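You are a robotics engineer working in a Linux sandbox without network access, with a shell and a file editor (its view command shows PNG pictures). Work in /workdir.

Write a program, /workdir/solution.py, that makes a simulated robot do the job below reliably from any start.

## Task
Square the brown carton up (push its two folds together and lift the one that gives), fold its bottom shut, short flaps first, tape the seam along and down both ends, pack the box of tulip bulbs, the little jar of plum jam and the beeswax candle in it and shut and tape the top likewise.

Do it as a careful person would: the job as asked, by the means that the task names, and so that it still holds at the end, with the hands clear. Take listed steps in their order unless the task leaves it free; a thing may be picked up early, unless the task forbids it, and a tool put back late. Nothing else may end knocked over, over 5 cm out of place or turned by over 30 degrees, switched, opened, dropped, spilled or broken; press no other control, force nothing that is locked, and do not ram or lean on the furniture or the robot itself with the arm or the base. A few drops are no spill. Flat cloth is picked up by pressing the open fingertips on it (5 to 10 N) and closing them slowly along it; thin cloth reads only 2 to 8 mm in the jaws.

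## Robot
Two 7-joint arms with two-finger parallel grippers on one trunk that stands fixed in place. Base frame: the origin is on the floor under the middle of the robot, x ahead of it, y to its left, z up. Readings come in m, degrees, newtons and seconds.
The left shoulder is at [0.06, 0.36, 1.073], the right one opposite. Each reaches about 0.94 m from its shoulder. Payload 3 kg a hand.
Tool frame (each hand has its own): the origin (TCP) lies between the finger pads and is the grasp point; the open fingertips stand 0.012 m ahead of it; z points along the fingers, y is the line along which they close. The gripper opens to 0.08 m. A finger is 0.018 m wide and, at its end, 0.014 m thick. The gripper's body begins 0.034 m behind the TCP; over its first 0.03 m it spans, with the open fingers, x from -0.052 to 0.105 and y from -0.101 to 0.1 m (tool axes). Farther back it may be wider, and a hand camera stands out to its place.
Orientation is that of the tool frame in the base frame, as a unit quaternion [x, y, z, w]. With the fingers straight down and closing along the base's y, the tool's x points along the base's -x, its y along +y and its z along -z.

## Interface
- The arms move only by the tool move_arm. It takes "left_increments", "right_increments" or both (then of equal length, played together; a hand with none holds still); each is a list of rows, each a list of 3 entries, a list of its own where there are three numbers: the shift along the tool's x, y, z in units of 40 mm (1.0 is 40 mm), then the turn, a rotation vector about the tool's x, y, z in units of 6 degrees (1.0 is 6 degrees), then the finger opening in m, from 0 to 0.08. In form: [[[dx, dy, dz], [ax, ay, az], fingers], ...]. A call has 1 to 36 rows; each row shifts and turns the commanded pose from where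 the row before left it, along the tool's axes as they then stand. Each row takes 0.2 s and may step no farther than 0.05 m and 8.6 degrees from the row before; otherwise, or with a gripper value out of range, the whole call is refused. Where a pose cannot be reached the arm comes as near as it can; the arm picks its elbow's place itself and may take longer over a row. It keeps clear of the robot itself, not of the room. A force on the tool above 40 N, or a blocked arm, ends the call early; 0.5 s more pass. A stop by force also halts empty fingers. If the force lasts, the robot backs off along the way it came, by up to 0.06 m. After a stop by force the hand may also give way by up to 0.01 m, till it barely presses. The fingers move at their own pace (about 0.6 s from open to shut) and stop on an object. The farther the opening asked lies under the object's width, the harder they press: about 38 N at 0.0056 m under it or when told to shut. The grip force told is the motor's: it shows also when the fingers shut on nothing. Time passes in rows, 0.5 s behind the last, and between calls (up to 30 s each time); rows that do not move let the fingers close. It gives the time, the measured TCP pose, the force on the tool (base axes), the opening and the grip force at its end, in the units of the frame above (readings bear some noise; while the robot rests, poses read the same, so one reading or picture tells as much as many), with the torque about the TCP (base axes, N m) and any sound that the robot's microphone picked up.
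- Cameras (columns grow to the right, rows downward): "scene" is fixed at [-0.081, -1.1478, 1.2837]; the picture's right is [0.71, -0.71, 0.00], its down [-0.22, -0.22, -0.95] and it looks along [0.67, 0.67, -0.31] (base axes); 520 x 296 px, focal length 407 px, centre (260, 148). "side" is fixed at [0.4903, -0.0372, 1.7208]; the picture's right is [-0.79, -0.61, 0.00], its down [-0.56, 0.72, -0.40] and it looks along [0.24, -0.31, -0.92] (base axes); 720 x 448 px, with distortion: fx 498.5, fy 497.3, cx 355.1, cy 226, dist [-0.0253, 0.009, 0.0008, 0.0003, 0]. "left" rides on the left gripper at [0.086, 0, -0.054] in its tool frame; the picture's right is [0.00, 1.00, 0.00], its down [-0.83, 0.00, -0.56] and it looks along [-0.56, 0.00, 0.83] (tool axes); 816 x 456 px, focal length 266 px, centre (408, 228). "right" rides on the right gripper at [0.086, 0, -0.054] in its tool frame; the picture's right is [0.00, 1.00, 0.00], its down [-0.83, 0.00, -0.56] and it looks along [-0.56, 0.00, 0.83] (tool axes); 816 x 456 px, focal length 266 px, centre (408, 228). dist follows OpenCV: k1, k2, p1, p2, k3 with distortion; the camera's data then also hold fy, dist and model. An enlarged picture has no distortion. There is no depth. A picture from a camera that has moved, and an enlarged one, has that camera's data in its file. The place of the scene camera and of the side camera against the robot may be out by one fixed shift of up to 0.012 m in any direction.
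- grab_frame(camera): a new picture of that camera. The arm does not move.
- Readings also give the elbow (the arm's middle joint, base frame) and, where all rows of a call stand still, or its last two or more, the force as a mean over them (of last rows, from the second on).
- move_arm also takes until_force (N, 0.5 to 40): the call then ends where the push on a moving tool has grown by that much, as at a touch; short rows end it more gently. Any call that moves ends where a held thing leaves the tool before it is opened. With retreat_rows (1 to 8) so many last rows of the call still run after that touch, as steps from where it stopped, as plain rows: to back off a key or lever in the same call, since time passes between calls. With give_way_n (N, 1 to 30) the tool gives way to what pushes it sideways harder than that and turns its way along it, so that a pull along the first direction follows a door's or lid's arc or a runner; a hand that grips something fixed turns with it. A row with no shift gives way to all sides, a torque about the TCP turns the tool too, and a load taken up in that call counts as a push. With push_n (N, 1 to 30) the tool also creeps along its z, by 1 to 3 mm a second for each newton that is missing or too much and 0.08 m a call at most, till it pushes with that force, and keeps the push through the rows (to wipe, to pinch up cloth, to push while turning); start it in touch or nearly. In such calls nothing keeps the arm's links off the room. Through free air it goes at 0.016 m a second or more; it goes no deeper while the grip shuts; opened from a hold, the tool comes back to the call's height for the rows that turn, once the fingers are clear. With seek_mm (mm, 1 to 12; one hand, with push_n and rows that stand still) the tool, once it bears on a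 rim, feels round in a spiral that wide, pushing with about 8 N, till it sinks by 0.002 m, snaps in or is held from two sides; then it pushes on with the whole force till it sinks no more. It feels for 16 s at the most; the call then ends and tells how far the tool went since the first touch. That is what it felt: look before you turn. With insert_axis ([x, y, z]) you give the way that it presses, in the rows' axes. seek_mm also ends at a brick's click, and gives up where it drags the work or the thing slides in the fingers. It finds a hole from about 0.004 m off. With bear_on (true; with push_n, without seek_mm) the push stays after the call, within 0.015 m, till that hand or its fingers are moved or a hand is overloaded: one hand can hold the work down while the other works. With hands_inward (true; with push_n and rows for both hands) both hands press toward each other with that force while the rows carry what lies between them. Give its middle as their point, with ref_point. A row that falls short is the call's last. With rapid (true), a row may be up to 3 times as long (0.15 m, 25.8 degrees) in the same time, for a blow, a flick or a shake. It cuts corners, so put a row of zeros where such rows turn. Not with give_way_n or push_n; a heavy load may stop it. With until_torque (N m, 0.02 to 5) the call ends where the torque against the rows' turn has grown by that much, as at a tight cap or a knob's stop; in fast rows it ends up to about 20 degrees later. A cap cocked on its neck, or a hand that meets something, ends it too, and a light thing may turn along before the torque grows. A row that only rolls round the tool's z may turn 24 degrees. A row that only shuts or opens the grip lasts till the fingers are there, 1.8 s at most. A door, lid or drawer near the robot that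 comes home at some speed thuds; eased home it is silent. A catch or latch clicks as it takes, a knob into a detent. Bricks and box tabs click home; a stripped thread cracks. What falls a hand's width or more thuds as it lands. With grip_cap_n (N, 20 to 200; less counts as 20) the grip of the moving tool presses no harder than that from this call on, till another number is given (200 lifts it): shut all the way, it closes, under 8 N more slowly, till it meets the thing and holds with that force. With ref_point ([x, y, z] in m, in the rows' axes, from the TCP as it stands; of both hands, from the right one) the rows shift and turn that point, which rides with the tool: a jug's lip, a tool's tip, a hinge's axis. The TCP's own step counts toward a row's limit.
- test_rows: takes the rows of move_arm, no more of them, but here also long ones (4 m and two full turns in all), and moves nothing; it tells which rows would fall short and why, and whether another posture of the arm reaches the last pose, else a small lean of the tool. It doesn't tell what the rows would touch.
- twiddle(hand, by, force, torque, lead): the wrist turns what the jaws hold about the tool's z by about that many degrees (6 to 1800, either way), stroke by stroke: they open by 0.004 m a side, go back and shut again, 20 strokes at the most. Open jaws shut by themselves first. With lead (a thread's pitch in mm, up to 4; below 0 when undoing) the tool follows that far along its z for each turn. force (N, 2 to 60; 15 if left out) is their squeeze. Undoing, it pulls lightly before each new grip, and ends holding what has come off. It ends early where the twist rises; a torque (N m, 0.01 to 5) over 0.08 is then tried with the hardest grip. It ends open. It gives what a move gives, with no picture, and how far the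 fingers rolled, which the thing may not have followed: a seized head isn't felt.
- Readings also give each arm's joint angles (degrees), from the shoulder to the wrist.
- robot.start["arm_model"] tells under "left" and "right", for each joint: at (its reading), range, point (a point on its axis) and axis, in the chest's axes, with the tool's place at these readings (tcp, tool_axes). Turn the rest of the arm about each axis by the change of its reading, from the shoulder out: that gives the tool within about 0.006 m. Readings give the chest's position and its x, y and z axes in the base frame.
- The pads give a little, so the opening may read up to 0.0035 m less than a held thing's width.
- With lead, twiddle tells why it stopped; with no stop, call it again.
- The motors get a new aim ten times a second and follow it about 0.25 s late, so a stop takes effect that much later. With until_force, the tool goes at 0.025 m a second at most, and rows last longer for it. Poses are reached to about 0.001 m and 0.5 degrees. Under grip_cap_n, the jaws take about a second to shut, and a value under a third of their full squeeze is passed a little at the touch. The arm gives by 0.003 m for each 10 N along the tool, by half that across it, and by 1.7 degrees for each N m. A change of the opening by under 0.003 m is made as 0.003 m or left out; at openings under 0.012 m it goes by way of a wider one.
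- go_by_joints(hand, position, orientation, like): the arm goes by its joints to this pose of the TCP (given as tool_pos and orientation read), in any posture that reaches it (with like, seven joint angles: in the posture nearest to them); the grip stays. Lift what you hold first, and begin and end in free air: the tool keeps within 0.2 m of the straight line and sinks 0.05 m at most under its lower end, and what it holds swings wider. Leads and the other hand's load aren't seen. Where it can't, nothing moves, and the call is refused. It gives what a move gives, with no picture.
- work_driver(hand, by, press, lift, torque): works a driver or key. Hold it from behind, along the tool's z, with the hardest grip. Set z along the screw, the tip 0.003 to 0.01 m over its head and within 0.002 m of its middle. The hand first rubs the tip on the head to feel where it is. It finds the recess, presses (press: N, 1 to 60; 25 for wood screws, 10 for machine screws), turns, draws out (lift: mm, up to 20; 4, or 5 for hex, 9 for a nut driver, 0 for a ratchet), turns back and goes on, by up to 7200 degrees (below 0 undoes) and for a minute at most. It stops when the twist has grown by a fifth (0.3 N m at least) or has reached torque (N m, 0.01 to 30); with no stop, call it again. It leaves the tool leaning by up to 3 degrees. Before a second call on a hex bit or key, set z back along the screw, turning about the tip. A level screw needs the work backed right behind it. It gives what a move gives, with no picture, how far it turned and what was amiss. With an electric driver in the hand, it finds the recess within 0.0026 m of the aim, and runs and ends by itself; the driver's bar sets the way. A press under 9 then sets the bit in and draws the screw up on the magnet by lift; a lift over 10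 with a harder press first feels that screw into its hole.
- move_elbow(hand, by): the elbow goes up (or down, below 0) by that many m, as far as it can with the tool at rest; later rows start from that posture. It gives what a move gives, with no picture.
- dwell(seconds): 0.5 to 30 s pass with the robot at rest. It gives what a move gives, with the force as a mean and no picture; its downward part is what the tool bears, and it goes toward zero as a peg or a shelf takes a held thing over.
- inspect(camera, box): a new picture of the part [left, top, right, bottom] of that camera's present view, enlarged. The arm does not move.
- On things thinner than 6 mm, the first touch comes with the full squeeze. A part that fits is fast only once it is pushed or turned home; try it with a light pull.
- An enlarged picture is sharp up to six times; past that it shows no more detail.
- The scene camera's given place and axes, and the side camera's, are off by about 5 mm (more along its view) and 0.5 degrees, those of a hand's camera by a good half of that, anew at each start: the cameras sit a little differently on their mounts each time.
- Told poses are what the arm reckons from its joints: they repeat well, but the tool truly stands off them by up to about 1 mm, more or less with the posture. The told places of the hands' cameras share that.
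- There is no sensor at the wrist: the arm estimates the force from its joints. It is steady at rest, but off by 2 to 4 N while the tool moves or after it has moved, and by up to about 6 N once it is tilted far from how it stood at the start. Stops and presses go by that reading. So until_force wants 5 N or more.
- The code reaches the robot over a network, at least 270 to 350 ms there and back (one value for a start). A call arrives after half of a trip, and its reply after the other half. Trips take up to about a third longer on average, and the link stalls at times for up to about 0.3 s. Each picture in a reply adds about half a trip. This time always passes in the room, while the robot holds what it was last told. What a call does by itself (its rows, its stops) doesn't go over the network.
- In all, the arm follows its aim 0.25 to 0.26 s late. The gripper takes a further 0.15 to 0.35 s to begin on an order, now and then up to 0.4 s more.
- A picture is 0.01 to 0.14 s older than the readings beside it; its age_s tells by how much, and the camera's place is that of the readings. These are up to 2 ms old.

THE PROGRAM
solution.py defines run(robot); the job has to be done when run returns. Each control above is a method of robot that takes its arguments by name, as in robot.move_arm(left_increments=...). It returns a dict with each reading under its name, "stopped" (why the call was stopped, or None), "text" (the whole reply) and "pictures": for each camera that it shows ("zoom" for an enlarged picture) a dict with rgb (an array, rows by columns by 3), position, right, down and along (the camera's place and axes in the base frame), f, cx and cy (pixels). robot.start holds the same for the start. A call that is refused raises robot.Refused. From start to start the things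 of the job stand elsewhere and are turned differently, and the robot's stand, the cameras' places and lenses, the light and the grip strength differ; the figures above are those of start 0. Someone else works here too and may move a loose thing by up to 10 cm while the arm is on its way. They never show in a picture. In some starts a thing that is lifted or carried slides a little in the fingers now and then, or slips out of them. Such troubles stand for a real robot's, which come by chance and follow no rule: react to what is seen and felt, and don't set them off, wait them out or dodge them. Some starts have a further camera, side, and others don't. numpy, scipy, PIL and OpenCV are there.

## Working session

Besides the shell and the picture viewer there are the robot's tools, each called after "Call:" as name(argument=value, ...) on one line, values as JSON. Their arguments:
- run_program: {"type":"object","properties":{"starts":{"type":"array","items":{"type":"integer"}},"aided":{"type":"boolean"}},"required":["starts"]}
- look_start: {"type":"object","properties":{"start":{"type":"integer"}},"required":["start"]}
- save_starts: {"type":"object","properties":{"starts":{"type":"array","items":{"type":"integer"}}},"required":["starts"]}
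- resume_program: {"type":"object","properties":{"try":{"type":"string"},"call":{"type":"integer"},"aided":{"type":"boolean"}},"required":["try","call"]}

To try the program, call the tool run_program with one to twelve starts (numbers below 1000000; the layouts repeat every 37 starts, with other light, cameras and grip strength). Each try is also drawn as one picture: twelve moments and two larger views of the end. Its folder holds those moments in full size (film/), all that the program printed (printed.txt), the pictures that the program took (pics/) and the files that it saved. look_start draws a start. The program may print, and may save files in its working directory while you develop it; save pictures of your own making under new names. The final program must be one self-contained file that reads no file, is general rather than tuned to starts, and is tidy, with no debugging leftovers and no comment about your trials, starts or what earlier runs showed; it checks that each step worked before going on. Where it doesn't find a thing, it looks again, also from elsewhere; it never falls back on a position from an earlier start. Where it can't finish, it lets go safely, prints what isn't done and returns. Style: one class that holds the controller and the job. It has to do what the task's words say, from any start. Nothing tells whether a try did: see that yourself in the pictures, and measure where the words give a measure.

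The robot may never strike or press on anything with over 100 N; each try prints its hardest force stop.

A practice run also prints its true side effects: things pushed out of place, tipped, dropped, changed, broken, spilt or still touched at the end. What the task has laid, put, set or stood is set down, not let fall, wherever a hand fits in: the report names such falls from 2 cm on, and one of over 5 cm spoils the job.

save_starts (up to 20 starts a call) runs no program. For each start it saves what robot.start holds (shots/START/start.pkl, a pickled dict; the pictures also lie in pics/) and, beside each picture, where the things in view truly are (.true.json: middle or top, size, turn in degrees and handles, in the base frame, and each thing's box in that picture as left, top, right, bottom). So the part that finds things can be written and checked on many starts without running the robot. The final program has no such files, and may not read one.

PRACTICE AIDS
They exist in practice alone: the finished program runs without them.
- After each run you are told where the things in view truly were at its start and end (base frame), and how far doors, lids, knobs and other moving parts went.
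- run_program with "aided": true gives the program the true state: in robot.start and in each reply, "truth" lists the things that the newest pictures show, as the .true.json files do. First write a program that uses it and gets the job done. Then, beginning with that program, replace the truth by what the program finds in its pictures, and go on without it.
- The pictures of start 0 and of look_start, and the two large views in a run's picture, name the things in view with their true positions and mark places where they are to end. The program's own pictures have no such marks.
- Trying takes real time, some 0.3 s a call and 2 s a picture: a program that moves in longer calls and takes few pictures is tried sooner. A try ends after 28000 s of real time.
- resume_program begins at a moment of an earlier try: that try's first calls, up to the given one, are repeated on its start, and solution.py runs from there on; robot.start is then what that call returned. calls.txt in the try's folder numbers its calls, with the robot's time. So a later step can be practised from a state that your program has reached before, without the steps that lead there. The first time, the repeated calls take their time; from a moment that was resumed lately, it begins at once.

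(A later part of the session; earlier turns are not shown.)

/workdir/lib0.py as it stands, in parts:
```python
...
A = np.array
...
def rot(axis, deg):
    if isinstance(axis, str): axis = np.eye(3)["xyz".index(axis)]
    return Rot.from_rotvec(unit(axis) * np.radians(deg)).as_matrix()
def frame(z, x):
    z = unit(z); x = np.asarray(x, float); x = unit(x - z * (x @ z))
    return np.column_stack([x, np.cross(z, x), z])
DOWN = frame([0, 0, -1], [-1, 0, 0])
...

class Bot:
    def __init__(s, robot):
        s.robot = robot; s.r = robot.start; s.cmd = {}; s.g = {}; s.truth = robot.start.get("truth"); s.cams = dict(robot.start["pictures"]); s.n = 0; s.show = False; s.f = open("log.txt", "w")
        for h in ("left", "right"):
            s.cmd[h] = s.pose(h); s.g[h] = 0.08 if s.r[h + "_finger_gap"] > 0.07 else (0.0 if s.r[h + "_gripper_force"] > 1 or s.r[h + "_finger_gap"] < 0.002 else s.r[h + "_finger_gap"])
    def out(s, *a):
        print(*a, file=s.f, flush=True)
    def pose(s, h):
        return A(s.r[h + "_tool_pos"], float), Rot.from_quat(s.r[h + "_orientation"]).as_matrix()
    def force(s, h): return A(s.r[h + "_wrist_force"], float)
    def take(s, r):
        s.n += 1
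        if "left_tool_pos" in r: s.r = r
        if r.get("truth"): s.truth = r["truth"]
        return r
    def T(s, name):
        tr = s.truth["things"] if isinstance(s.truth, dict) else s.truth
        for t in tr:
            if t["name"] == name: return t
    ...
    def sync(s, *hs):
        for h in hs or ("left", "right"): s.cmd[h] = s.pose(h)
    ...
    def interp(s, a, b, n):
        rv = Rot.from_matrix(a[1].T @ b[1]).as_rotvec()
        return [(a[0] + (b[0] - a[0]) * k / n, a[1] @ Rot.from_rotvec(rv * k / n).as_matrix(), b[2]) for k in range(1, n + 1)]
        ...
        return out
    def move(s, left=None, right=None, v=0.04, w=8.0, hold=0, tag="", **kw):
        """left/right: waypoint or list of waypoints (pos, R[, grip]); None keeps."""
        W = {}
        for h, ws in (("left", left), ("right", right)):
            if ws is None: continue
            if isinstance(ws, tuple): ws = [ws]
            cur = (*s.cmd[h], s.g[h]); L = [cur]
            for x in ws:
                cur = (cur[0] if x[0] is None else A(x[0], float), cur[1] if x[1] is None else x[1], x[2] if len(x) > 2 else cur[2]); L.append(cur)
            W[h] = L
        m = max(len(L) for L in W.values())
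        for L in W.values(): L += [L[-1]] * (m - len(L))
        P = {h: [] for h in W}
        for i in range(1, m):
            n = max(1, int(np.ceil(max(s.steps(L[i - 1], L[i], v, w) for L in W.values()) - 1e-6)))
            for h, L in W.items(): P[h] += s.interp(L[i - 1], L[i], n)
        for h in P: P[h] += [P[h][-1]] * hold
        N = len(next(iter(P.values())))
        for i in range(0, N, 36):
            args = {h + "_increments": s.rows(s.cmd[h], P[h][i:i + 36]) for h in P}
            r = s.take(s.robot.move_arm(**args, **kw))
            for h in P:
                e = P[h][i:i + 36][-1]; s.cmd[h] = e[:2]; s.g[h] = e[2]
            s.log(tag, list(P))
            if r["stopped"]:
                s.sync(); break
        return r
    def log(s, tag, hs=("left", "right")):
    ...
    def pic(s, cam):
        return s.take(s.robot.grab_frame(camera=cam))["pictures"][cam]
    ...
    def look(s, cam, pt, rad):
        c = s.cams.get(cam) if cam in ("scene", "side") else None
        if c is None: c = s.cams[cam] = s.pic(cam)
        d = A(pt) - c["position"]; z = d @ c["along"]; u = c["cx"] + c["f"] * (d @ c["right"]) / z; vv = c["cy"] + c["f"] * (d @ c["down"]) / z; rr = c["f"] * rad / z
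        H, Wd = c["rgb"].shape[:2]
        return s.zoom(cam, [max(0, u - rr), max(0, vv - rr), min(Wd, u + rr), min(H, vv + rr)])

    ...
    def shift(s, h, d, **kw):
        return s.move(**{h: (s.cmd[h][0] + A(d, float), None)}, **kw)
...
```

```bash
cd /workdir; ./lg 's/ b\[.*//;s/ T([^)]*)//g;/ at /d;/ off /d'
```

```text
02:40
runs/012_start0
== trial 10 0.0015 25 0.0015
#2 t55 dn |L p(702 -88 784) e(3 7 -0) F(0.8 11.8 -0.1) g0.0 |R p(645 -446 787) e(-0 -7 1) F(-1.4 -13.2 -1.3) g0.0 >> ton(685 -197 772) y-99.0 t0 wall 2
#3 t56 lift |R p(646 -438 797) e(1 1 1) F(0.3 -2.0 -1.9) g0.0 >> ton(682 -204 772) y-99.0 t0 wall 2
#4 t58 in |L p(698 -97 785) e(-1 1 -0) F(-0.4 0.5 0.6) g0.0 |R p(646 -437 804) e(0 -0 0) F(0.7 -1.5 -1.8) g0.0 >> ton(682 -206 772) y-99.0 t0 wall 2
#5 t60 in |L p(698 -99 784) e(-1 0 -0) F(-0.9 0.8 0.0) g0.0 |R p(646 -434 812) e(1 -1 0) F(0.6 -0.7 -2.9) g0.0 >> ton(682 -208 772) y-99.0 t0 wall 2
#6 t62 in |L p(698 -100 784) e(-0 1 -0) F(-1.1 0.7 0.5) g0.0 |R p(646 -431 821) e(0 -0 1) F(0.2 -1.2 -1.2) g0.0 >> ton(682 -210 772) y-99.0 t0 wall 2
#7 t64 in |L p(697 -102 784) e(-1 1 -0) F(-1.1 -0.6 0.5) g0.0 |R p(647 -427 828) e(0 0 0) F(1.9 -0.4 -2.7) g0.0 >> ton(681 -212 772) y-99.0 t0 wall 2
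#8 t65 in |L p(696 -105 784) e(-1 0 -1) F(-1.1 0.3 -0.1) g0.0 |R p(648 -425 836) e(1 -1 -0) F(-0.4 -1.1 -1.6) g0.0 >> ton(681 -214 772) y-99.0 t0 wall 2
#9 t67 in |L p(697 -107 784) e(0 0 -1) F(-1.2 -0.2 0.1) g0.0 |R p(648 -422 844) e(1 -1 0) F(0.4 -0.9 -1.9) g0.0 >> ton(681 -216 772) y-99.0 t0 wall 2
#10 t69 in |L p(696 -109 784) e(-0 0 -1) F(-0.7 0.1 1.5) g0.0 |R p(648 -419 852) e(0 -0 -0) F(1.2 -1.0 -1.5) g0.0 >> ton(681 -218 772) y-99.0 t0 wall 2
#11 t71 in |L p(696 -111 784) e(-1 -0 -1) F(-0.8 -0.2 0.9) g0.0 |R p(649 -416 860) e(1 -1 0) F(0.1 -0.1 -0.9) g0.0 >> ton(680 -221 772) y-99.0 t0 wall 2
```

```bash
cd /workdir; cat > e1.py <<'EOF'
def run(robot):
    b = Bot(robot)
    P=A([0.62,-0.50,0.77])
    b.move(right=(P+Z*0.12,rot('z',90)@DOWN,0.0))
    for ax,t in [('x',0),('x',10),('x',25),('x',45),('x',-25),('y',10),('y',20)]:
        R=rot(ax,t)@rot('z',90)@DOWN
        b.move(right=(P+Z*0.028,R),v=0.02,hold=1)
        b.shift("right",-Z*0.02,until_force=5,v=0.002)
        z0=b.pose("right")[0][2]; F0=b.force("right")[2]
        b.shift("right",-Z*0.003,hold=2)
        p,Q=b.pose("right")
        b.out("PROBE",ax,t,"down in tool",np.round(-Q[2],3),"h %.1f F %.1f -> h %.1f F %.1f"%((z0-0.77)*1000,F0,(p[2]-0.77)*1000,b.force("right")[2]))
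        b.shift("right",Z*0.015)
EOF
cat lib0.py e1.py > solution.py
```

```text
(no output)
```

Call:
resume_program(try="007_start0", call=20)

```text
start 0: the program ran to its end; ended at 98 s after 29 calls; force stops 1, the hardest at 40 N; side effects: none; picture: runs/013_start0/film.png
truly, at the start (base frame, m): brown carton middle [0.69, -0.28, 0.772], turned -90.0 degrees; box of tulip bulbs middle [0.597, -0.059, 0.791], turned 96.0 degrees; brown carton inside top [0.648, -0.28, 0.843], turned -90.0 degrees; little jar of plum jam middle [0.69, -0.595, 0.804], turned -90.0 degrees; beeswax candle middle [0.73, -0.1, 0.797], turned -90.0 degrees; brown carton back bottom flap middle [0.607, -0.42, 0.781], turned to 0.0 degrees (shut 90.0, open 0.0); brown carton right bottom flap middle [0.611, -0.45, 0.774], turned to -0.0 degrees (shut 90.0, open 0.0); brown carton left bottom flap middle [0.611, -0.25, 0.778], turned to 0.0 degrees (shut 90.0, open 0.0); brown carton front bottom flap middle [0.607, -0.28, 0.772], turned to 0.0 degrees (shut 90.0, open 0.0); brown carton left wall middle [0.69, -0.25, 0.778], turned to 2.0 degrees (shut 90.0, open 0.0); brown carton back wall middle [0.69, -0.42, 0.781], turned to 178.0 degrees (shut 90.0, open 0.0); brown carton right wall middle [0.69, -0.45, 0.774], turned to 2.0 degrees (shut 90.0, open 0.0)
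truly, at the end (base frame, m): brown carton middle [0.683, -0.197, 0.772], turned -99.0 degrees; box of tulip bulbs middle [0.58, 0.09, 0.791], turned 96.0 degrees; brown carton inside top [0.641, -0.19, 0.843], turned -99.0 degrees; little jar of plum jam middle [0.569, -0.621, 0.804], turned -90.0 degrees; beeswax candle middle [0.76, 0.09, 0.797], turned -80.0 degrees; light swift arm middle [0.602, -0.525, 0.679], turned -90.0 degrees; brown carton right wall middle [0.657, -0.365, 0.774], turned to 2.0 degrees (shut 90.0, open 0.0); arm rest board middle [0.635, -0.525, 0.66], turned 180.0 degrees; brown carton right bottom flap middle [0.578, -0.352, 0.774], turned to -0.0 degrees (shut 90.0, open 0.0); brown carton right top flap middle [0.736, -0.377, 0.774], turned to -0.0 degrees (shut 90.0, open 0.0); brown carton back wall middle [0.661, -0.335, 0.781], turned to 178.0 degrees (shut 90.0, open 0.0); brown carton back bottom flap middle [0.578, -0.322, 0.781], turned to 0.0 degrees (shut 90.0, open 0.0); brown carton back top flap middle [0.744, -0.348, 0.781], turned to 0.0 degrees (shut 90.0, open 0.0); checked napkin middle [0.969, 0.016, 0.807], its own corners [[1.05, -0.079, 0.783], [0.895, 0.055, 0.775], [1.008, 0.097, 0.775], [1.03, 0.073, 0.775]], 23% lying open; teal tape gun middle [0.731, -0.725, 0.799], turned 0.0 degrees; linen tray middle [0.99, 0.015, 0.781], turned -90.0 degrees
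truly, parts that move: brown carton back bottom flap turns from 90 (shut) to 0 (open) degrees: 0 at the start, 0 to 0 on the way, 0 at the end; brown carton right bottom flap turns from 90 (shut) to 0 (open) degrees: -0 at the start, -0 to -0 on the way, -0 at the end; brown carton left bottom flap turns from 90 (shut) to 0 (open) degrees: 0 at the start, 0 to 0 on the way, 0 at the end; brown carton front bottom flap turns from 90 (shut) to 0 (open) degrees: 0 at the start, 0 to 0 on the way, 0 at the end; brown carton left wall turns from 90 (shut) to 0 (open) degrees: 2 at the start, 2 to 2 on the way, 2 at the end; brown carton back wall turns from 90 (shut) to 0 (open) degrees: 178 at the start, 178 to 178 on the way, 178 at the end; brown carton right wall turns from 90 (shut) to 0 (open) degrees: 2 at the start, 2 to 2 on the way, 2 at the end; brown carton front top flap turns from 90 (shut) to 0 (open) degrees: 0 at the start, 0 to 0 on the way, 0 at the end
```

```bash
cd /workdir; ./lg | grep -E "PROBE|limit"
```

```text
PROBE x 0 down in tool [-0.    -0.003  1.   ] h 12.1 F 1.8 -> h 12.1 F 8.4
PROBE x 10 down in tool [0.17  0.004 0.985] h 13.5 F 0.9 -> h 13.4 F 7.4
PROBE x 25 down in tool [ 0.421 -0.006  0.907] h 14.9 F 0.7 -> h 14.8 F 7.9
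#14 t74  |R p(621 -500 797) e(1 -0 -1)/3.0 F(-1.4 0.6 6.3) T(-0.7 0.6 0.0) g8.6 STOP row 4 (right hand): the force on the tool passed its limit at 40
PROBE x 45 down in tool [0.658 0.    0.753] h 26.7 F 0.6 -> h 25.6 F 4.4
PROBE x -25 down in tool [-0.417 -0.     0.909] h 14.6 F 1.8 -> h 14.6 F 8.8
PROBE y 10 down in tool [ 0.001 -0.168  0.986] h 14.3 F 1.0 -> h 14.1 F 7.5
PROBE y 20 down in tool [ 0.001 -0.341  0.94 ] h 16.4 F 1.7 -> h 16.2 F 8.2
```

```bash
cd /workdir; cat > e1.py <<'EOF'
def run(robot):
    b = Bot(robot); b.show=True
    def geo():
        c=b.T("brown carton"); yaw=np.radians(c["yaw"]); return A([np.cos(yaw),np.sin(yaw),0]), A([*c["centre"][:2],0.77])
    for tl,hl,tr,hr,side in [(6,0.001,-8,0.002,"right"),(0,0.001,0,0.002,"left"),(10,0.001,18,0.002,"right"),(-8,0.001,8,0.002,"left")]:
        a,C=geo(); b.out("== trial",tl,hl,tr,hr,side)
        def place(d,t,h,fold):
            t=np.radians(t); R=frame(d*np.sin(t)-Z*np.cos(t),-d)
            return fold-d*(0.012*np.sin(t)+0.009*np.cos(t))+Z*(0.012*np.cos(t)+0.009*abs(np.sin(t))+h),R
        pl,RL=place(a,tl,hl,C-0.1*a); pr,RR=place(-a,tr,hr,C+0.24*a)
        b.move(left=[(pl-a*0.012+Z*0.04,RL,0.0),(pl-a*0.012+Z*0.015,RL)],right=[(pr+a*0.012+Z*0.04,RR,0.0),(pr+a*0.012+Z*0.015,RR)],tag="at",hold=2)
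        b.move(left=[(pl-a*0.012,RL),(pl+a*0.008,RL)],right=[(pr+a*0.012,RR),(pr-a*0.008,RR)],v=0.004,tag="dn")
        ok=False
        for i in range(3):
            r=b.move(left=(b.cmd["left"][0]+a*0.003+Z*0.006*(side=="left"),None),right=(b.cmd["right"][0]-a*0.003+Z*0.006*(side=="right"),None),v=0.002,tag="in")
            if r["stopped"] or abs(b.force("right")@a)>33: break
        if (b.T("brown carton left wall") or b.T("brown carton right wall"))["now"]>6: break
        b.move(left=[(pl+a*0.008,RL),(pl-a*0.015+Z*0.002,RL),(pl-a*0.015+Z*0.04,RL)],right=[(pr-a*0.008,RR),(pr+a*0.015+Z*0.002,RR),(pr+a*0.015+Z*0.04,RR)],v=0.008,tag="off")
EOF
cat lib0.py e1.py > solution.py
```

```text
(no output)
```

Call:
resume_program(try="007_start0", call=20, aided=true)

```text
start 0: the program ran to its end; ended at 60 s after 5 calls; force stops 0; side effects: pc carton is still touched; pc carton right is still touched; pc carton back is still touched; pc carton left is still touched; picture: runs/014_start0/film.png
truly, at the start (base frame, m): brown carton middle [0.69, -0.28, 0.772], turned -90.0 degrees; box of tulip bulbs middle [0.597, -0.059, 0.791], turned 96.0 degrees; brown carton inside top [0.648, -0.28, 0.843], turned -90.0 degrees; little jar of plum jam middle [0.69, -0.595, 0.804], turned -90.0 degrees; beeswax candle middle [0.73, -0.1, 0.797], turned -90.0 degrees; brown carton back bottom flap middle [0.607, -0.42, 0.781], turned to 0.0 degrees (shut 90.0, open 0.0); brown carton right bottom flap middle [0.611, -0.45, 0.774], turned to -0.0 degrees (shut 90.0, open 0.0); brown carton left bottom flap middle [0.611, -0.25, 0.778], turned to 0.0 degrees (shut 90.0, open 0.0); brown carton front bottom flap middle [0.607, -0.28, 0.772],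 turned to 0.0 degrees (shut 90.0, open 0.0); brown carton left wall middle [0.69, -0.25, 0.778], turned to 2.0 degrees (shut 90.0, open 0.0); brown carton back wall middle [0.69, -0.42, 0.781], turned to 178.0 degrees (shut 90.0, open 0.0); brown carton right wall middle [0.69, -0.45, 0.774], turned to 2.0 degrees (shut 90.0, open 0.0)
truly, at the end (base frame, m): brown carton middle [0.685, -0.197, 0.772], turned -99.0 degrees; box of tulip bulbs middle [0.58, 0.09, 0.791], turned 96.0 degrees; brown carton inside top [0.643, -0.19, 0.843], turned -99.0 degrees; little jar of plum jam middle [0.569, -0.621, 0.804], turned -90.0 degrees; beeswax candle middle [0.76, 0.09, 0.797], turned -80.0 degrees; brown carton left wall middle [0.69, -0.166, 0.788], turned to 10.0 degrees (shut 90.0, open 0.0); brown carton right wall middle [0.657, -0.364, 0.784], turned to 10.0 degrees (shut 90.0, open 0.0); brown carton back wall middle [0.662, -0.333, 0.8], turned to 170.0 degrees (shut 90.0, open 0.0); brown carton left top flap middle [0.769, -0.179, 0.788], turned to 0.0 degrees (shut 90.0, open 0.0); brown carton right top flap middle [0.736, -0.377, 0.784], turned to -0.0 degrees (shut 90.0, open 0.0); brown carton left bottom flap middle [0.611, -0.153, 0.788], turned to 0.0 degrees (shut 90.0, open 0.0); brown carton right bottom flap middle [0.578, -0.35, 0.784], turned to -0.0 degrees (shut 90.0, open 0.0); brown carton back top flap middle [0.745, -0.346, 0.8], turned to 0.0 degrees (shut 90.0, open 0.0); brown carton back bottom flap middle [0.579, -0.319, 0.8], turned to 0.0 degrees (shut 90.0, open 0.0); brown carton front top flap middle [0.767, -0.21, 0.772], turned to 0.0 degrees (shut 90.0, open 0.0); brown carton front bottom flap middle [0.602, -0.183, 0.772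], turned to 0.0 degrees (shut 90.0, open 0.0)
truly, parts that move: brown carton back bottom flap turns from 90 (shut) to 0 (open) degrees: 0 at the start, 0 to 0 on the way, 0 at the end; brown carton right bottom flap turns from 90 (shut) to 0 (open) degrees: -0 at the start, -0 to -0 on the way, -0 at the end; brown carton left bottom flap turns from 90 (shut) to 0 (open) degrees: 0 at the start, 0 to 0 on the way, 0 at the end; brown carton front bottom flap turns from 90 (shut) to 0 (open) degrees: 0 at the start, 0 to 0 on the way, 0 at the end; brown carton left wall turns from 90 (shut) to 0 (open) degrees: 2 at the start, 2 to 10 on the way, 10 at the end; brown carton back wall turns from 90 (shut) to 0 (open) degrees: 178 at the start, 170 to 178 on the way, 170 at the end; brown carton right wall turns from 90 (shut) to 0 (open) degrees: 2 at the start, 2 to 10 on the way, 10 at the end; brown carton front top flap turns from 90 (shut) to 0 (open) degrees: 0 at the start, 0 to 0 on the way, 0 at the end
```

```bash
cd /workdir; ./lg 's/ b\[.*//;s/ T([^)]*)//g;/ at /d;/ off /d'
```

```text
02:43
runs/014_start0
== trial 6 0.001 -8 0.002 right
#2 t55 dn |L p(702 -88 783) e(4 8 -1)/0.7 F(1.5 14.7 0.2) g0.0 |R p(644 -440 785) e(-1 -7 -0) F(-2.4 -14.9 0.7) g0.0 >> ton(684 -196 772) y-99.0 t0 wall 2
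#3 t56 in |L p(703 -88 783) e(4 11 -1)/0.9 F(1.9 19.4 1.4) g0.0 |R p(645 -440 791) e(-1 -10 -0)/0.7 F(-3.1 -20.8 -0.5) g0.0 >> ton(684 -196 773) y-99.0 t1 wall 2
#4 t58 in |L p(704 -89 783) e(6 13 -1)/1.0 F(3.8 23.6 1.8) g0.0 |R p(645 -440 797) e(-1 -12 0)/0.7 F(-3.5 -24.6 0.7) g0.0 >> ton(685 -196 772) y-99.0 t0 wall 7
#5 t60 in |L p(704 -89 783) e(6 16 -1)/1.2 F(3.4 28.4 2.4) g0.0 |R p(645 -439 805) e(-2 -15 1)/0.9 F(-3.9 -28.5 1.5) g0.0 >> ton(685 -197 772) y-99.0 t0 wall 10
```

```bash
cd /workdir; cat > e1.py <<'EOF'
def run(robot):
    b = Bot(robot); b.show=True
    c=b.T("brown carton"); yaw=np.radians(c["yaw"]); a=A([np.cos(yaw),np.sin(yaw),0]); C=A([*c["centre"][:2],0.77])
    def place(d,t,h,fold):
        t=np.radians(t); R=frame(d*np.sin(t)-Z*np.cos(t),-d)
        return fold-d*(0.012*np.sin(t)+0.009*np.cos(t))+Z*(0.012*np.cos(t)+0.009*abs(np.sin(t))+h),R
    # unknown commanded pose after resume: rebuild from the earlier plan
    pl,RL=place(a,6,0.001,A([0.683,-0.197,0.77])-0.1*a); pr,RR=place(-a,-8,0.002,A([0.683,-0.197,0.77])+0.24*a)
    b.cmd["left"]=(pl+a*0.017,RL); b.cmd["right"]=(pr-a*0.017+Z*0.018,RR)
    def pose(al):
        x=np.radians(al); pre=np.interp(al,[10,25,45],[0.014,0.006,0.002])
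        L=place(a,np.interp(al,[35,75],[6,33]),0.001,C-0.1*a+a*pre)
        Rr=place(-a,-8,0.002,C+0.1*a+0.14*(a*np.cos(x)+Z*(np.sin(x)-np.sin(np.radians(2))))-a*pre)
        return L,Rr
    for als in ([13,16,20],[25,30,35,40],[45,50,55,60],[65,70,75,80],[85,90]):
        P=[pose(x) for x in als]
        b.move(left=[p[0] for p in P],right=[p[1] for p in P],v=0.01,w=3,tag="arc%d"%als[-1],hold=2)
    b.look("scene",C+Z*0.07,0.2)
    b.move(right=[pose(x)[1] for x in (85,80,75,70)],v=0.01,tag="back70")
    b.shift("right",a*0.06,v=0.01,tag="release")
    b.shift("right",a*0.06+Z*0.1,v=0.01,tag="release")
    for i in range(2): b.take(robot.dwell(seconds=4)); b.log("dwell",[])
EOF
cat lib0.py e1.py > solution.py
```

```text
(no output)
```

Call:
resume_program(try="014_start0", call=25, aided=true)

```text
start 0: the program ran to its end; ended at 90 s after 12 calls; force stops 0; side effects: none; picture: runs/015_start0/film.png
truly, at the start (base frame, m): brown carton middle [0.69, -0.28, 0.772], turned -90.0 degrees; box of tulip bulbs middle [0.597, -0.059, 0.791], turned 96.0 degrees; brown carton inside top [0.648, -0.28, 0.843], turned -90.0 degrees; little jar of plum jam middle [0.69, -0.595, 0.804], turned -90.0 degrees; beeswax candle middle [0.73, -0.1, 0.797], turned -90.0 degrees; brown carton back bottom flap middle [0.607, -0.42, 0.781], turned to 0.0 degrees (shut 90.0, open 0.0); brown carton right bottom flap middle [0.611, -0.45, 0.774], turned to -0.0 degrees (shut 90.0, open 0.0); brown carton left bottom flap middle [0.611, -0.25, 0.778], turned to 0.0 degrees (shut 90.0, open 0.0); brown carton front bottom flap middle [0.607, -0.28, 0.772], turned to 0.0 degrees (shut 90.0, open 0.0); brown carton left wall middle [0.69, -0.25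, 0.778], turned to 2.0 degrees (shut 90.0, open 0.0); brown carton back wall middle [0.69, -0.42, 0.781], turned to 178.0 degrees (shut 90.0, open 0.0); brown carton right wall middle [0.69, -0.45, 0.774], turned to 2.0 degrees (shut 90.0, open 0.0)
truly, at the end (base frame, m): brown carton middle [0.683, -0.2, 0.772], turned -99.0 degrees; box of tulip bulbs middle [0.58, 0.09, 0.791], turned 96.0 degrees; brown carton inside top [0.642, -0.193, 0.843], turned -99.0 degrees; little jar of plum jam middle [0.569, -0.621, 0.804], turned -90.0 degrees; beeswax candle middle [0.76, 0.09, 0.797], turned -80.0 degrees; brown carton left wall middle [0.692, -0.145, 0.828], turned to 48.9 degrees (shut 90.0, open 0.0); brown carton left top flap middle [0.771, -0.157, 0.828], turned to 0.0 degrees (shut 90.0, open 0.0); brown carton left bottom flap middle [0.613, -0.133, 0.828], turned to 0.0 degrees (shut 90.0, open 0.0); brown carton front top flap middle [0.766, -0.212, 0.772], turned to 0.0 degrees (shut 90.0, open 0.0); brown carton front bottom flap middle [0.601, -0.187, 0.772], turned to 0.0 degrees (shut 90.0, open 0.0); brown carton back wall middle [0.67, -0.291, 0.881], turned to 131.1 degrees (shut 90.0, open 0.0); brown carton right wall middle [0.661, -0.346, 0.825], turned to 48.9 degrees (shut 90.0, open 0.0); brown carton back top flap middle [0.752, -0.303, 0.881], turned to 0.0 degrees (shut 90.0, open 0.0); brown carton back bottom flap middle [0.587, -0.278, 0.881], turned to 0.0 degrees (shut 90.0, open 0.0); brown carton right top flap middle [0.74, -0.357, 0.825], turned to -0.0 degrees (shut 90.0, open 0.0); brown carton right bottom flap middle [0.582, -0.333, 0.825], turned to -0.0 degrees (shut 90.0, open 0.0)
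truly, parts that move: brown carton back bottom flap turns from 90 (shut) to 0 (open) degrees: 0 at the start, 0 to 0 on the way, 0 at the end; brown carton right bottom flap turns from 90 (shut) to 0 (open) degrees: -0 at the start, -0 to -0 on the way, -0 at the end; brown carton left bottom flap turns from 90 (shut) to 0 (open) degrees: 0 at the start, 0 to 0 on the way, 0 at the end; brown carton front bottom flap turns from 90 (shut) to 0 (open) degrees: 0 at the start, 0 to 0 on the way, 0 at the end; brown carton left wall turns from 90 (shut) to 0 (open) degrees: 2 at the start, 2 to 103.8 on the way, 48.9 at the end; brown carton back wall turns from 90 (shut) to 0 (open) degrees: 178 at the start, 76.2 to 178 on the way, 131.1 at the end; brown carton right wall turns from 90 (shut) to 0 (open) degrees: 2 at the start, 2 to 103.8 on the way, 48.9 at the end; brown carton front top flap turns from 90 (shut) to 0 (open) degrees: 0 at the start, 0 to 0 on the way, 0 at the end
```

```bash
cd /workdir; ./lg 's/ b\[.*//;s/ T([^)]*)//g;/ at /d;/ off /d'; tail -7 runs/014_start0/calls.txt
```

```text
02:44
runs/015_start0
#1 t62 arc20 |L p(704 -88 783) e(4 9 -1)/0.7 F(0.1 15.6 0.8) g0.0 |R p(648 -432 830) e(-1 -8 2)/0.6 F(-1.3 -16.3 1.2) g0.0 >> ton(686 -196 772) y-99.0 t0 wall 21
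#2 t64 arc40 |L p(703 -87 783) e(1 4 -1) F(1.1 5.0 -0.8) g0.0 |R p(652 -409 872) e(-0 -3 2) F(-1.3 -7.3 2.4) g0.0 >> ton(685 -196 772) y-99.0 t0 wall 41
#3 t67 arc60 |L p(703 -86 785) e(1 2 -1) F(0.6 3.2 -0.6) g0.0 |R p(658 -372 903) e(0 -2 1) F(-0.8 -5.2 1.0) g0.0 >> ton(684 -197 775) y-99.0 t2 wall 64
#4 t70 arc80 |L p(702 -86 786) e(-0 0 -0) F(-0.2 0.9 -0.5) g0.0 |R p(665 -325 919) e(0 -0 1) F(-0.3 -3.9 -0.3) g0.0 >> ton(684 -199 777) y-99.0 t3 wall 86
#5 t72 arc90 |L p(703 -85 786) e(0 1 -0) F(0.2 1.6 -0.6) g0.0 |R p(669 -302 921) e(1 -1 1) F(-0.8 -4.6 0.7) g0.0 >> ton(681 -217 778) y-99.0 t3 wall 104
#8 t75 back70 |R p(662 -348 913) e(1 0 1) F(0.8 0.6 0.0) g0.0 >> ton(683 -200 772) y-99.0 t0 wall 74
#9 t77 release |R p(652 -408 912) e(0 0 0) F(0.8 1.1 -0.1) g0.0 >> ton(683 -200 772) y-99.0 t0 wall 49
#10 t80 release |R p(643 -467 1013) e(0 -0 1) F(-0.2 -0.5 -1.8) g0.0 >> ton(683 -200 772) y-99.0 t0 wall 49
#11 t85 dwell >> ton(683 -200 772) y-99.0 t0 wall 49
#12 t90 dwell >> ton(683 -200 772) y-99.0 t0 wall 49
19 47.2 s move_arm
20 48.6 s move_arm
21 52.2 s move_arm
22 54.8 s move_arm
23 56.4 s move_arm
24 58.1 s move_arm
25 59.7 s move_arm
```

```bash
cd /workdir; cat > e1.py <<'EOF'
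def run(robot):
    b = Bot(robot); b.show=True
    c=b.T("brown carton"); yaw=np.radians(c["yaw"]); a=A([np.cos(yaw),np.sin(yaw),0]); C=A([*c["centre"][:2],0.77])
    def place(d,t,h,fold):
        t=np.radians(t); R=frame(d*np.sin(t)-Z*np.cos(t),-d)
        return fold-d*(0.012*np.sin(t)+0.009*np.cos(t))+Z*(0.012*np.cos(t)+0.009*abs(np.sin(t))+h),R
    pl,RL=place(a,6,0.001,A([0.683,-0.197,0.77])-0.1*a); pr,RR=place(-a,-8,0.002,A([0.683,-0.197,0.77])+0.24*a)
    b.cmd["left"]=(pl+a*0.017,RL); b.cmd["right"]=(pr-a*0.017+Z*0.018,RR)
    def pose(al,out=0):
        x=np.radians(al); pre=np.interp(al,[10,25,45],[0.014,0.006,0.002])
        L=place(a,np.interp(al,[35,75],[6,33]),0.001,C-0.1*a+a*pre)
        Rr=place(-a,-8,0.002,C+0.1*a+0.14*(a*np.cos(x)+Z*(np.sin(x)-np.sin(np.radians(2))))-a*(pre-out))
        return L,Rr
    P=[pose(x) for x in (13,16,20,25,30,35,40,45,50,55,60)]
    b.move(left=[p[0] for p in P],right=[p[1] for p in P],v=0.015,w=3,tag="arc60",hold=2)
    b.move(right=[pose(x,0.001*(60-x))[1] for x in (55,50,45,40,30,20)],v=0.01,tag="back")
    b.take(robot.dwell(seconds=2)); b.log("dwell",[])
    w=b.T("brown carton left wall")["now"]
    b.move(right=[pose(w,0.03)[1],pose(w)[1]],v=0.01,tag="again")
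    P=[pose(x) for x in np.linspace(w,78,8)]
    b.move(left=[p[0] for p in P],right=[p[1] for p in P],v=0.015,w=3,tag="arc80",hold=2)
    b.take(robot.dwell(seconds=10)); b.log("dwell",[])
    b.move(right=[pose(x,0.001*(80-x))[1] for x in (70,60,50,40)],v=0.01,tag="back")
    b.take(robot.dwell(seconds=2)); b.log("dwell",[])
EOF
cat lib0.py e1.py > solution.py
```

```text
(no output)
```

Call:
resume_program(try="014_start0", call=25, aided=true)

```text
start 0: the program ran to its end; ended at 95 s after 8 calls; force stops 0; side effects: none; picture: runs/016_start0/film.png
truly, at the start (base frame, m): brown carton middle [0.69, -0.28, 0.772], turned -90.0 degrees; box of tulip bulbs middle [0.597, -0.059, 0.791], turned 96.0 degrees; brown carton inside top [0.648, -0.28, 0.843], turned -90.0 degrees; little jar of plum jam middle [0.69, -0.595, 0.804], turned -90.0 degrees; beeswax candle middle [0.73, -0.1, 0.797], turned -90.0 degrees; brown carton back bottom flap middle [0.607, -0.42, 0.781], turned to 0.0 degrees (shut 90.0, open 0.0); brown carton right bottom flap middle [0.611, -0.45, 0.774], turned to -0.0 degrees (shut 90.0, open 0.0); brown carton left bottom flap middle [0.611, -0.25, 0.778], turned to 0.0 degrees (shut 90.0, open 0.0); brown carton front bottom flap middle [0.607, -0.28, 0.772], turned to 0.0 degrees (shut 90.0, open 0.0); brown carton left wall middle [0.69, -0.25, 0.778], turned to 2.0 degrees (shut 90.0, open 0.0); brown carton back wall middle [0.69, -0.42, 0.781], turned to 178.0 degrees (shut 90.0, open 0.0); brown carton right wall middle [0.69, -0.45, 0.774], turned to 2.0 degrees (shut 90.0, open 0.0)
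truly, at the end (base frame, m): brown carton middle [0.686, -0.198, 0.772], turned -99.0 degrees; box of tulip bulbs middle [0.58, 0.09, 0.791], turned 96.0 degrees; brown carton inside top [0.644, -0.192, 0.843], turned -99.0 degrees; little jar of plum jam middle [0.569, -0.621, 0.804], turned -90.0 degrees; beeswax candle middle [0.76, 0.09, 0.797], turned -80.0 degrees; brown carton left wall middle [0.693, -0.153, 0.818], turned to 37.6 degrees (shut 90.0, open 0.0); brown carton right wall middle [0.661, -0.353, 0.815], turned to 37.6 degrees (shut 90.0, open 0.0); brown carton left bottom flap middle [0.614, -0.141, 0.818], turned to 0.0 degrees (shut 90.0, open 0.0); brown carton left top flap middle [0.772, -0.166, 0.818], turned to 0.0 degrees (shut 90.0, open 0.0); brown carton right bottom flap middle [0.582, -0.341, 0.815], turned to -0.0 degrees (shut 90.0, open 0.0); brown carton right top flap middle [0.74, -0.365, 0.815], turned to -0.0 degrees (shut 90.0, open 0.0); brown carton back wall middle [0.669, -0.308, 0.861], turned to 142.4 degrees (shut 90.0, open 0.0); brown carton front bottom flap middle [0.603, -0.185, 0.772], turned to 0.2 degrees (shut 90.0, open 0.0); brown carton front top flap middle [0.768, -0.211, 0.772], turned to 0.1 degrees (shut 90.0, open 0.0); brown carton back bottom flap middle [0.586, -0.295, 0.861], turned to 0.0 degrees (shut 90.0, open 0.0); brown carton back top flap middle [0.751, -0.321, 0.861], turned to 0.0 degrees (shut 90.0, open 0.0)
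truly, parts that move: brown carton back bottom flap turns from 90 (shut) to 0 (open) degrees: 0 at the start, 0 to 0 on the way, 0 at the end; brown carton right bottom flap turns from 90 (shut) to 0 (open) degrees: -0 at the start, -0 to -0 on the way, -0 at the end; brown carton left bottom flap turns from 90 (shut) to 0 (open) degrees: 0 at the start, 0 to 0 on the way, 0 at the end; brown carton front bottom flap turns from 90 (shut) to 0 (open) degrees: 0 at the start, 0 to 0.2 on the way, 0.2 at the end; brown carton left wall turns from 90 (shut) to 0 (open) degrees: 2 at the start, 2 to 81.9 on the way, 37.6 at the end; brown carton back wall turns from 90 (shut) to 0 (open) degrees: 178 at the start, 98.1 to 178 on the way, 142.4 at the end; brown carton right wall turns from 90 (shut) to 0 (open) degrees: 2 at the start, 2 to 81.9 on the way, 37.6 at the end; brown carton left top flap turns from 90 (shut) to 0 (open) degrees: 0 at the start, 0 to 0 on the way, 0 at the end
```

```bash
cd /workdir; ./lg 's/ b\[.*//;s/ T([^)]*)//g;/ at /d;/ off /d'
```

```text
02:46
runs/016_start0
#1 t64 arc60 |L p(702 -86 785) e(0 1 -1) F(2.2 1.9 -1.0) g0.0 |R p(658 -371 904) e(1 -1 2) F(-0.4 -4.8 2.3) g0.0 >> ton(684 -198 775) y-99.0 t2 wall 64
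#2 t68 back |R p(643 -464 828) e(0 0 0) F(0.5 0.5 0.7) g0.0 >> ton(684 -200 772) y-98.0 t0 wall 22
#3 t70 dwell >> ton(684 -200 772) y-98.0 t0 wall 22
#4 t72 again |R p(649 -427 835) e(-0 -3 1) F(-1.4 -7.4 1.0) g0.0 >> ton(686 -192 772) y-99.0 t0 wall 22
#5 t78 arc80 |L p(702 -85 786) e(-0 1 -0) F(0.1 0.8 1.6) g0.0 |R p(665 -330 918) e(1 -0 1) F(-0.7 -3.3 -0.2) g0.0 >> ton(686 -201 772) y-99.0 t0 wall 82
#6 t88 dwell >> ton(686 -201 772) y-99.0 t0 wall 82
#7 t92 back |R p(646 -444 871) e(0 1 0) F(1.9 1.0 0.6) g0.0 >> ton(686 -198 772) y-99.0 t0 wall 38
#8 t95 dwell >> ton(686 -198 772) y-99.0 t0 wall 38
```

```bash
cd /workdir; cat > e1.py <<'EOF'
def run(robot):
    b = Bot(robot); b.show=True
    c=b.T("brown carton"); yaw=np.radians(c["yaw"]); a=A([np.cos(yaw),np.sin(yaw),0]); C=A([*c["centre"][:2],0.77])
    def pose(al,pre):
        x=np.radians(al); t=np.radians(np.interp(al,[38,90,120,170],[60,38,15,0]))
        z=-a*np.sin(t)-Z*np.cos(t)
        return C+0.1*a+Z*0.0035+0.14*(a*np.cos(x)+Z*np.sin(x))-z*(0.016-pre), frame(z,-a+Z*0.01)
    R0=b.cmd["right"][1]
    b.move(right=[(b.cmd["right"][0]+Z*0.1+a*0.03,None),(None,rot('z',90)@R0),(None,rot('z',179)@R0),pose(38,-0.03),pose(38,0)],v=0.03,tag="at")
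    for als in ([45,50,55,60],[65,70,75,80,85]):
        b.move(right=[pose(x,np.interp(x,[60,85],[0.003,0.007])) for x in als],v=0.01,w=3,tag="arc%d"%als[-1],hold=2)
    b.move(left=[(b.cmd["left"][0]-a*0.03+Z*0.01,None),(b.cmd["left"][0]-a*0.05+Z*0.25,None)],tag="Laway")
    for als in ([90,95,100],[105,110,115,120],[125,130,135,140],[145,150,155,160]):
        r=b.move(right=[pose(x,0.006) for x in als],v=0.01,w=3,tag="arc%d"%als[-1],hold=2)
        if r["stopped"] or np.linalg.norm(b.force("right"))>22: break
    b.look("scene",C+Z*0.07,0.2)
    e=als[-1]
    b.move(right=[pose(x,0.003-0.0006*max(0,120-x)) for x in np.arange(e,69,-10)],v=0.015,w=3,tag="back")
    b.shift("right",Z*0.06+a*0.05,v=0.01,tag="release")
    b.take(robot.dwell(seconds=2)); b.log("dwell",[])
EOF
cat lib0.py e1.py > solution.py
```

```text
(no output)
```

Call:
resume_program(try="016_start0", call=33, aided=true)

```text
start 0: the program ran to its end; ended at 134 s after 14 calls; force stops 1, the hardest at 42 N; side effects: none; picture: runs/017_start0/film.png
truly, at the start (base frame, m): brown carton middle [0.69, -0.28, 0.772], turned -90.0 degrees; box of tulip bulbs middle [0.597, -0.059, 0.791], turned 96.0 degrees; brown carton inside top [0.648, -0.28, 0.843], turned -90.0 degrees; little jar of plum jam middle [0.69, -0.595, 0.804], turned -90.0 degrees; beeswax candle middle [0.73, -0.1, 0.797], turned -90.0 degrees; brown carton back bottom flap middle [0.607, -0.42, 0.781], turned to 0.0 degrees (shut 90.0, open 0.0); brown carton right bottom flap middle [0.611, -0.45, 0.774], turned to -0.0 degrees (shut 90.0, open 0.0); brown carton left bottom flap middle [0.611, -0.25, 0.778], turned to 0.0 degrees (shut 90.0, open 0.0); brown carton front bottom flap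 middle [0.607, -0.28, 0.772], turned to 0.0 degrees (shut 90.0, open 0.0); brown carton left wall middle [0.69, -0.25, 0.778], turned to 2.0 degrees (shut 90.0, open 0.0); brown carton back wall middle [0.69, -0.42, 0.781], turned to 178.0 degrees (shut 90.0, open 0.0); brown carton right wall middle [0.69, -0.45, 0.774], turned to 2.0 degrees (shut 90.0, open 0.0)
truly, at the end (base frame, m): brown carton middle [0.676, -0.173, 0.772], turned -94.0 degrees; box of tulip bulbs middle [0.58, 0.09, 0.791], turned 96.0 degrees; brown carton inside top [0.634, -0.171, 0.843], turned -94.0 degrees; little jar of plum jam middle [0.569, -0.621, 0.804], turned -90.0 degrees; beeswax candle middle [0.76, 0.09, 0.797], turned -80.0 degrees; brown carton back wall middle [0.666, -0.312, 0.792], turned to 173.3 degrees (shut 90.0, open 0.0); brown carton left wall middle [0.678, -0.143, 0.784], turned to 6.7 degrees (shut 90.0, open 0.0); brown carton back top flap middle [0.75, -0.318, 0.792], turned to 0.5 degrees (shut 90.0, open 0.0); brown carton left top flap middle [0.758, -0.148, 0.784], turned to 0.0 degrees (shut 90.0, open 0.0); brown carton front top flap middle [0.759, -0.179, 0.772], turned to 0.2 degrees (shut 90.0, open 0.0); brown carton back bottom flap middle [0.583, -0.306, 0.792], turned to 0.0 degrees (shut 90.0, open 0.0); brown carton left bottom flap middle [0.598, -0.137, 0.784], turned to 0.0 degrees (shut 90.0, open 0.0); brown carton front bottom flap middle [0.592, -0.168, 0.772], turned to 0.2 degrees (shut 90.0, open 0.0); brown carton right wall middle [0.664, -0.343, 0.78], turned to 6.7 degrees (shut 90.0, open 0.0); brown carton right top flap middle [0.744, -0.348, 0.78], turned to -0.1 degrees (shut 90.0, open 0.0); brown carton right bottom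 flap middle [0.584, -0.337, 0.78], turned to -0.0 degrees (shut 90.0, open 0.0)
truly, parts that move: brown carton back bottom flap turns from 90 (shut) to 0 (open) degrees: 0 at the start, 0 to 0 on the way, 0 at the end; brown carton right bottom flap turns from 90 (shut) to 0 (open) degrees: -0 at the start, -0 to -0 on the way, -0 at the end; brown carton left bottom flap turns from 90 (shut) to 0 (open) degrees: 0 at the start, 0 to 0 on the way, 0 at the end; brown carton front bottom flap turns from 90 (shut) to 0 (open) degrees: 0 at the start, 0 to 0.2 on the way, 0.2 at the end; brown carton left wall turns from 90 (shut) to 0 (open) degrees: 2 at the start, 2 to 81.9 on the way, 6.7 at the end; brown carton back wall turns from 90 (shut) to 0 (open) degrees: 178 at the start, 98.1 to 178 on the way, 173.3 at the end; brown carton right wall turns from 90 (shut) to 0 (open) degrees: 2 at the start, 2 to 81.9 on the way, 6.7 at the end; brown carton left top flap turns from 90 (shut) to 0 (open) degrees: 0 at the start, 0 to 0 on the way, 0 at the end
```

```bash
cd /workdir; ./lg 's/ b\[.*//;s/ T([^)]*)//g;/ off /d'
```

```text
02:49
runs/017_start0
#1 t102 at |R p(641 -474 971) e(-10 -55 103)/55.9 F(1.0 -0.8 -0.1) g0.0 TXT right hand out of reach, approached as far as the arm can: row 26 (row 26: joint 7 at its end (1 is at the shoulder); short by 0.0 m and 6.0 degrees) >> ton(686 -198 772) y-99.0 t0 wall 38
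#2 t105 arc60 |R p(669 -427 958) e(11 -51 55)/55.7 F(0.6 -0.8 0.7) g0.0 >> ton(686 -198 772) y-99.0 t0 wall 38
#3 t109 arc85 |R p(695 -383 920) e(28 -68 -0)/55.9 F(0.6 0.2 0.3) g0.0 >> ton(686 -198 772) y-99.0 t0 wall 38
#4 t112 Laway |L p(711 -37 1035) e(1 -0 -1) F(-0.6 -2.0 -0.1) g0.0 >> ton(686 -198 772) y-99.0 t0 wall 38
#5 t114 arc100 |R p(707 -363 890) e(34 -85 -30)/55.9 F(-0.4 0.0 0.4) g0.0 >> ton(686 -198 772) y-99.0 t0 wall 38
#6 t117 arc120 |R p(716 -348 843) e(35 -118 -61)/55.9 F(-0.1 -0.1 2.8) g0.0 >> ton(682 -185 772) y-96.0 t0 wall 20
#7 t120 arc140 |R p(717 -348 802) e(30 -155 -71)/52.6 F(-4.9 -0.8 21.1) g0.0 >> ton(682 -184 772) y-96.0 t0 wall 2
#8 t121 arc160 |R p(720 -345 799) e(29 -178 -32)/44.6 F(-0.1 3.1 5.8) g9.9 STOP row 4 (right hand): the force on the tool passed its limit at 42>> ton(681 -179 772) y-95.0 t0 wall 2
#11 t127 back |R p(684 -210 889) e(22 146 -49)/33.7 F(0.5 0.4 -0.3) g0.0 TXT right hand out of reach, approached as far as the arm can: row 22 (row 22: joint 2, 7 at its end (1 is at the shoulder); short by 0.013 m and 2.0 degrees) / stops so far: 1, the hardest at 42 N >> ton(676 -173 772) y-94.0 t
#12 t129 back |R p(681 -218 893) e(23 157 -42)/35.1 F(1.1 -0.2 -0.8) g0.0 TXT right hand out of reach, approached as far as the arm can: row 2 (row 2: joint 2, 7 at its end (1 is at the shoulder); short by 0.011 m and 2.0 degrees) / stops so far: 1, the hardest at 42 N >> ton(676 -173 772) y-94.0 t0
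#13 t131 release |R p(680 -223 971) e(30 201 -24)/35.1 F(-0.4 -0.1 -2.4) g0.0>> ton(676 -173 772) y-94.0 t0 wall 7
#14 t134 dwell>> ton(676 -173 772) y-94.0 t0 wall 7
```

```bash
cd /workdir; python3 - <<'EOF'
s=open('lib0.py').read()
s=s.replace('''            if r["stopped"]:
                s.sync(); break''','''            if "out of reach" in r["text"] or (r["stopped"] and "as was asked" not in r["stopped"] and not soft):
                raise Abort(tag)
            if r["stopped"]:
                s.sync(); break''')
s=s.replace('hold=0, tag="", **kw','hold=0, tag="", soft=False, **kw')
s=s.replace('class Bot:','''class Abort(Exception): pass
def run(robot):
    b = Bot(robot)
    try: go(b)
    except Abort as e:
        b.out("ABORT", e, b.r["left_joint angles"], b.r["right_joint angles"]); b.pic("side")
class Bot:''')
open('lib0.py','w').write(s)
s=open('e1.py').read()
s=s.replace("def run(robot):\n    b = Bot(robot); b.show=True","def go(b):\n    robot=b.robot; b.show=True").replace("rot('z',90)@R0),(None,rot('z',179)@R0)","rot('z',-90)@R0),(None,rot('z',-179)@R0)")
open('e1.py','w').write(s)
EOF
cat lib0.py e1.py > solution.py
```

```text
(no output)
```

Call:
resume_program(try="016_start0", call=33, aided=true)

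```text
start 0: the program ran to its end; ended at 134 s after 13 calls; force stops 0; side effects: none; picture: runs/018_start0/film.png
truly, at the start (base frame, m): brown carton middle [0.69, -0.28, 0.772], turned -90.0 degrees; box of tulip bulbs middle [0.597, -0.059, 0.791], turned 96.0 degrees; brown carton inside top [0.648, -0.28, 0.843], turned -90.0 degrees; little jar of plum jam middle [0.69, -0.595, 0.804], turned -90.0 degrees; beeswax candle middle [0.73, -0.1, 0.797], turned -90.0 degrees; brown carton back bottom flap middle [0.607, -0.42, 0.781], turned to 0.0 degrees (shut 90.0, open 0.0); brown carton right bottom flap middle [0.611, -0.45, 0.774], turned to -0.0 degrees (shut 90.0, open 0.0); brown carton left bottom flap middle [0.611, -0.25, 0.778], turned to 0.0 degrees (shut 90.0, open 0.0); brown carton front bottom flap middle [0.607, -0.28, 0.772], turned to 0.0 degrees (shut 90.0, open 0.0); brown carton left wall middle [0.69, -0.25, 0.778], turned to 2.0 degrees (shut 90.0, open 0.0); brown carton back wall middle [0.69, -0.42, 0.781], turned to 178.0 degrees (shut 90.0, open 0.0); brown carton right wall middle [0.69, -0.45, 0.774], turned to 2.0 degrees (shut 90.0, open 0.0)
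truly, at the end (base frame, m): brown carton middle [0.686, -0.195, 0.772], turned -99.0 degrees; box of tulip bulbs middle [0.58, 0.09, 0.791], turned 96.0 degrees; brown carton inside top [0.645, -0.189, 0.843], turned -99.0 degrees; little jar of plum jam middle [0.569, -0.621, 0.804], turned -90.0 degrees; beeswax candle middle [0.76, 0.09, 0.797], turned -80.0 degrees; brown carton back wall middle [0.667, -0.318, 0.84], turned to 152.6 degrees (shut 90.0, open 0.0); brown carton right wall middle [0.661, -0.357, 0.804], turned to 27.4 degrees (shut 90.0, open 0.0); brown carton back top flap middle [0.75, -0.331, 0.84], turned to 0.0 degrees (shut 90.0, open 0.0); brown carton back bottom flap middle [0.584, -0.305, 0.84], turned to 0.0 degrees (shut 90.0, open 0.0); brown carton right top flap middle [0.74, -0.369, 0.804], turned to -0.0 degrees (shut 90.0, open 0.0); brown carton right bottom flap middle [0.582, -0.344, 0.804], turned to -0.0 degrees (shut 90.0, open 0.0); brown carton left wall middle [0.692, -0.157, 0.808], turned to 27.4 degrees (shut 90.0, open 0.0); brown carton left bottom flap middle [0.613, -0.145, 0.808], turned to 0.0 degrees (shut 90.0, open 0.0); brown carton left top flap middle [0.771, -0.17, 0.808], turned to 0.0 degrees (shut 90.0, open 0.0); brown carton front bottom flap middle [0.603, -0.182, 0.772], turned to 0.2 degrees (shut 90.0, open 0.0); brown carton front top flap middle [0.769, -0.208, 0.772], turned to 0.1 degrees (shut 90.0, open 0.0)
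truly, parts that move: brown carton back bottom flap turns from 90 (shut) to 0 (open) degrees: 0 at the start, 0 to 0 on the way, 0 at the end; brown carton right bottom flap turns from 90 (shut) to 0 (open) degrees: -0 at the start, -0 to -0 on the way, -0 at the end; brown carton left bottom flap turns from 90 (shut) to 0 (open) degrees: 0 at the start, 0 to 0 on the way, 0 at the end; brown carton front bottom flap turns from 90 (shut) to 0 (open) degrees: 0 at the start, 0 to 0.2 on the way, 0.2 at the end; brown carton left wall turns from 90 (shut) to 0 (open) degrees: 2 at the start, 2 to 37.6 on the way, 27.4 at the end; brown carton back wall turns from 90 (shut) to 0 (open) degrees: 178 at the start, 142.4 to 178 on the way, 152.6 at the end; brown carton right wall turns from 90 (shut) to 0 (open) degrees: 2 at the start, 2 to 37.6 on the way, 27.4 at the end; brown carton left top flap turns from 90 (shut) to 0 (open) degrees: 0 at the start, 0 to 0 on the way, 0 at the end
```

```bash
cd /workdir; ./lg 's/ b\[.*//;s/ T([^)]*)//g;/ off /d'
```

```text
02:50
runs/018_start0
#1 t103 at |R p(651 -420 868) e(-0 -0 0) F(0.8 0.0 -0.4) g0.0 >> ton(686 -198 772) y-99.0 t0 wall 38
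#2 t106 arc60 |R p(658 -376 904) e(0 -1 1) F(1.8 -1.4 -1.5) g0.0 >> ton(686 -196 772) y-99.0 t0 wall 37
#3 t109 arc85 |R p(667 -315 920) e(-0 -1 0) F(1.5 -0.4 -0.8) g0.0 >> ton(686 -196 772) y-99.0 t0 wall 37
#4 t111 Laway |L p(710 -36 1036) e(0 1 0) F(-1.3 -1.3 -0.3) g0.0 >> ton(686 -196 772) y-99.0 t0 wall 37
#5 t114 arc100 |R p(674 -278 921) e(1 -0 1) F(0.3 -1.2 -0.2) g0.0 >> ton(686 -196 772) y-99.0 t0 wall 37
#6 t116 arc120 |R p(682 -231 905) e(1 -1 1) F(-0.5 -0.9 0.6) g0.0 >> ton(686 -196 772) y-99.0 t0 wall 37
#7 t119 arc140 |R p(688 -193 874) e(1 -1 0) F(0.3 -0.3 0.0) g0.0 >> ton(686 -196 772) y-99.0 t0 wall 37
#8 t122 arc160 |R p(692 -168 832) e(1 -0 1) F(0.0 -1.5 1.2) g0.0 >> ton(686 -195 772) y-99.0 t0 wall 27
#11 t129 back |R p(658 -375 936) e(0 -1 1) F(1.8 -0.6 -1.1) g0.0 >> ton(686 -195 772) y-99.0 t0 wall 27
#12 t131 release |R p(650 -425 995) e(-0 -1 0) F(1.2 0.2 -2.5) g0.0 >> ton(686 -195 772) y-99.0 t0 wall 27
#13 t134 dwell >> ton(686 -195 772) y-99.0 t0 wall 27
```

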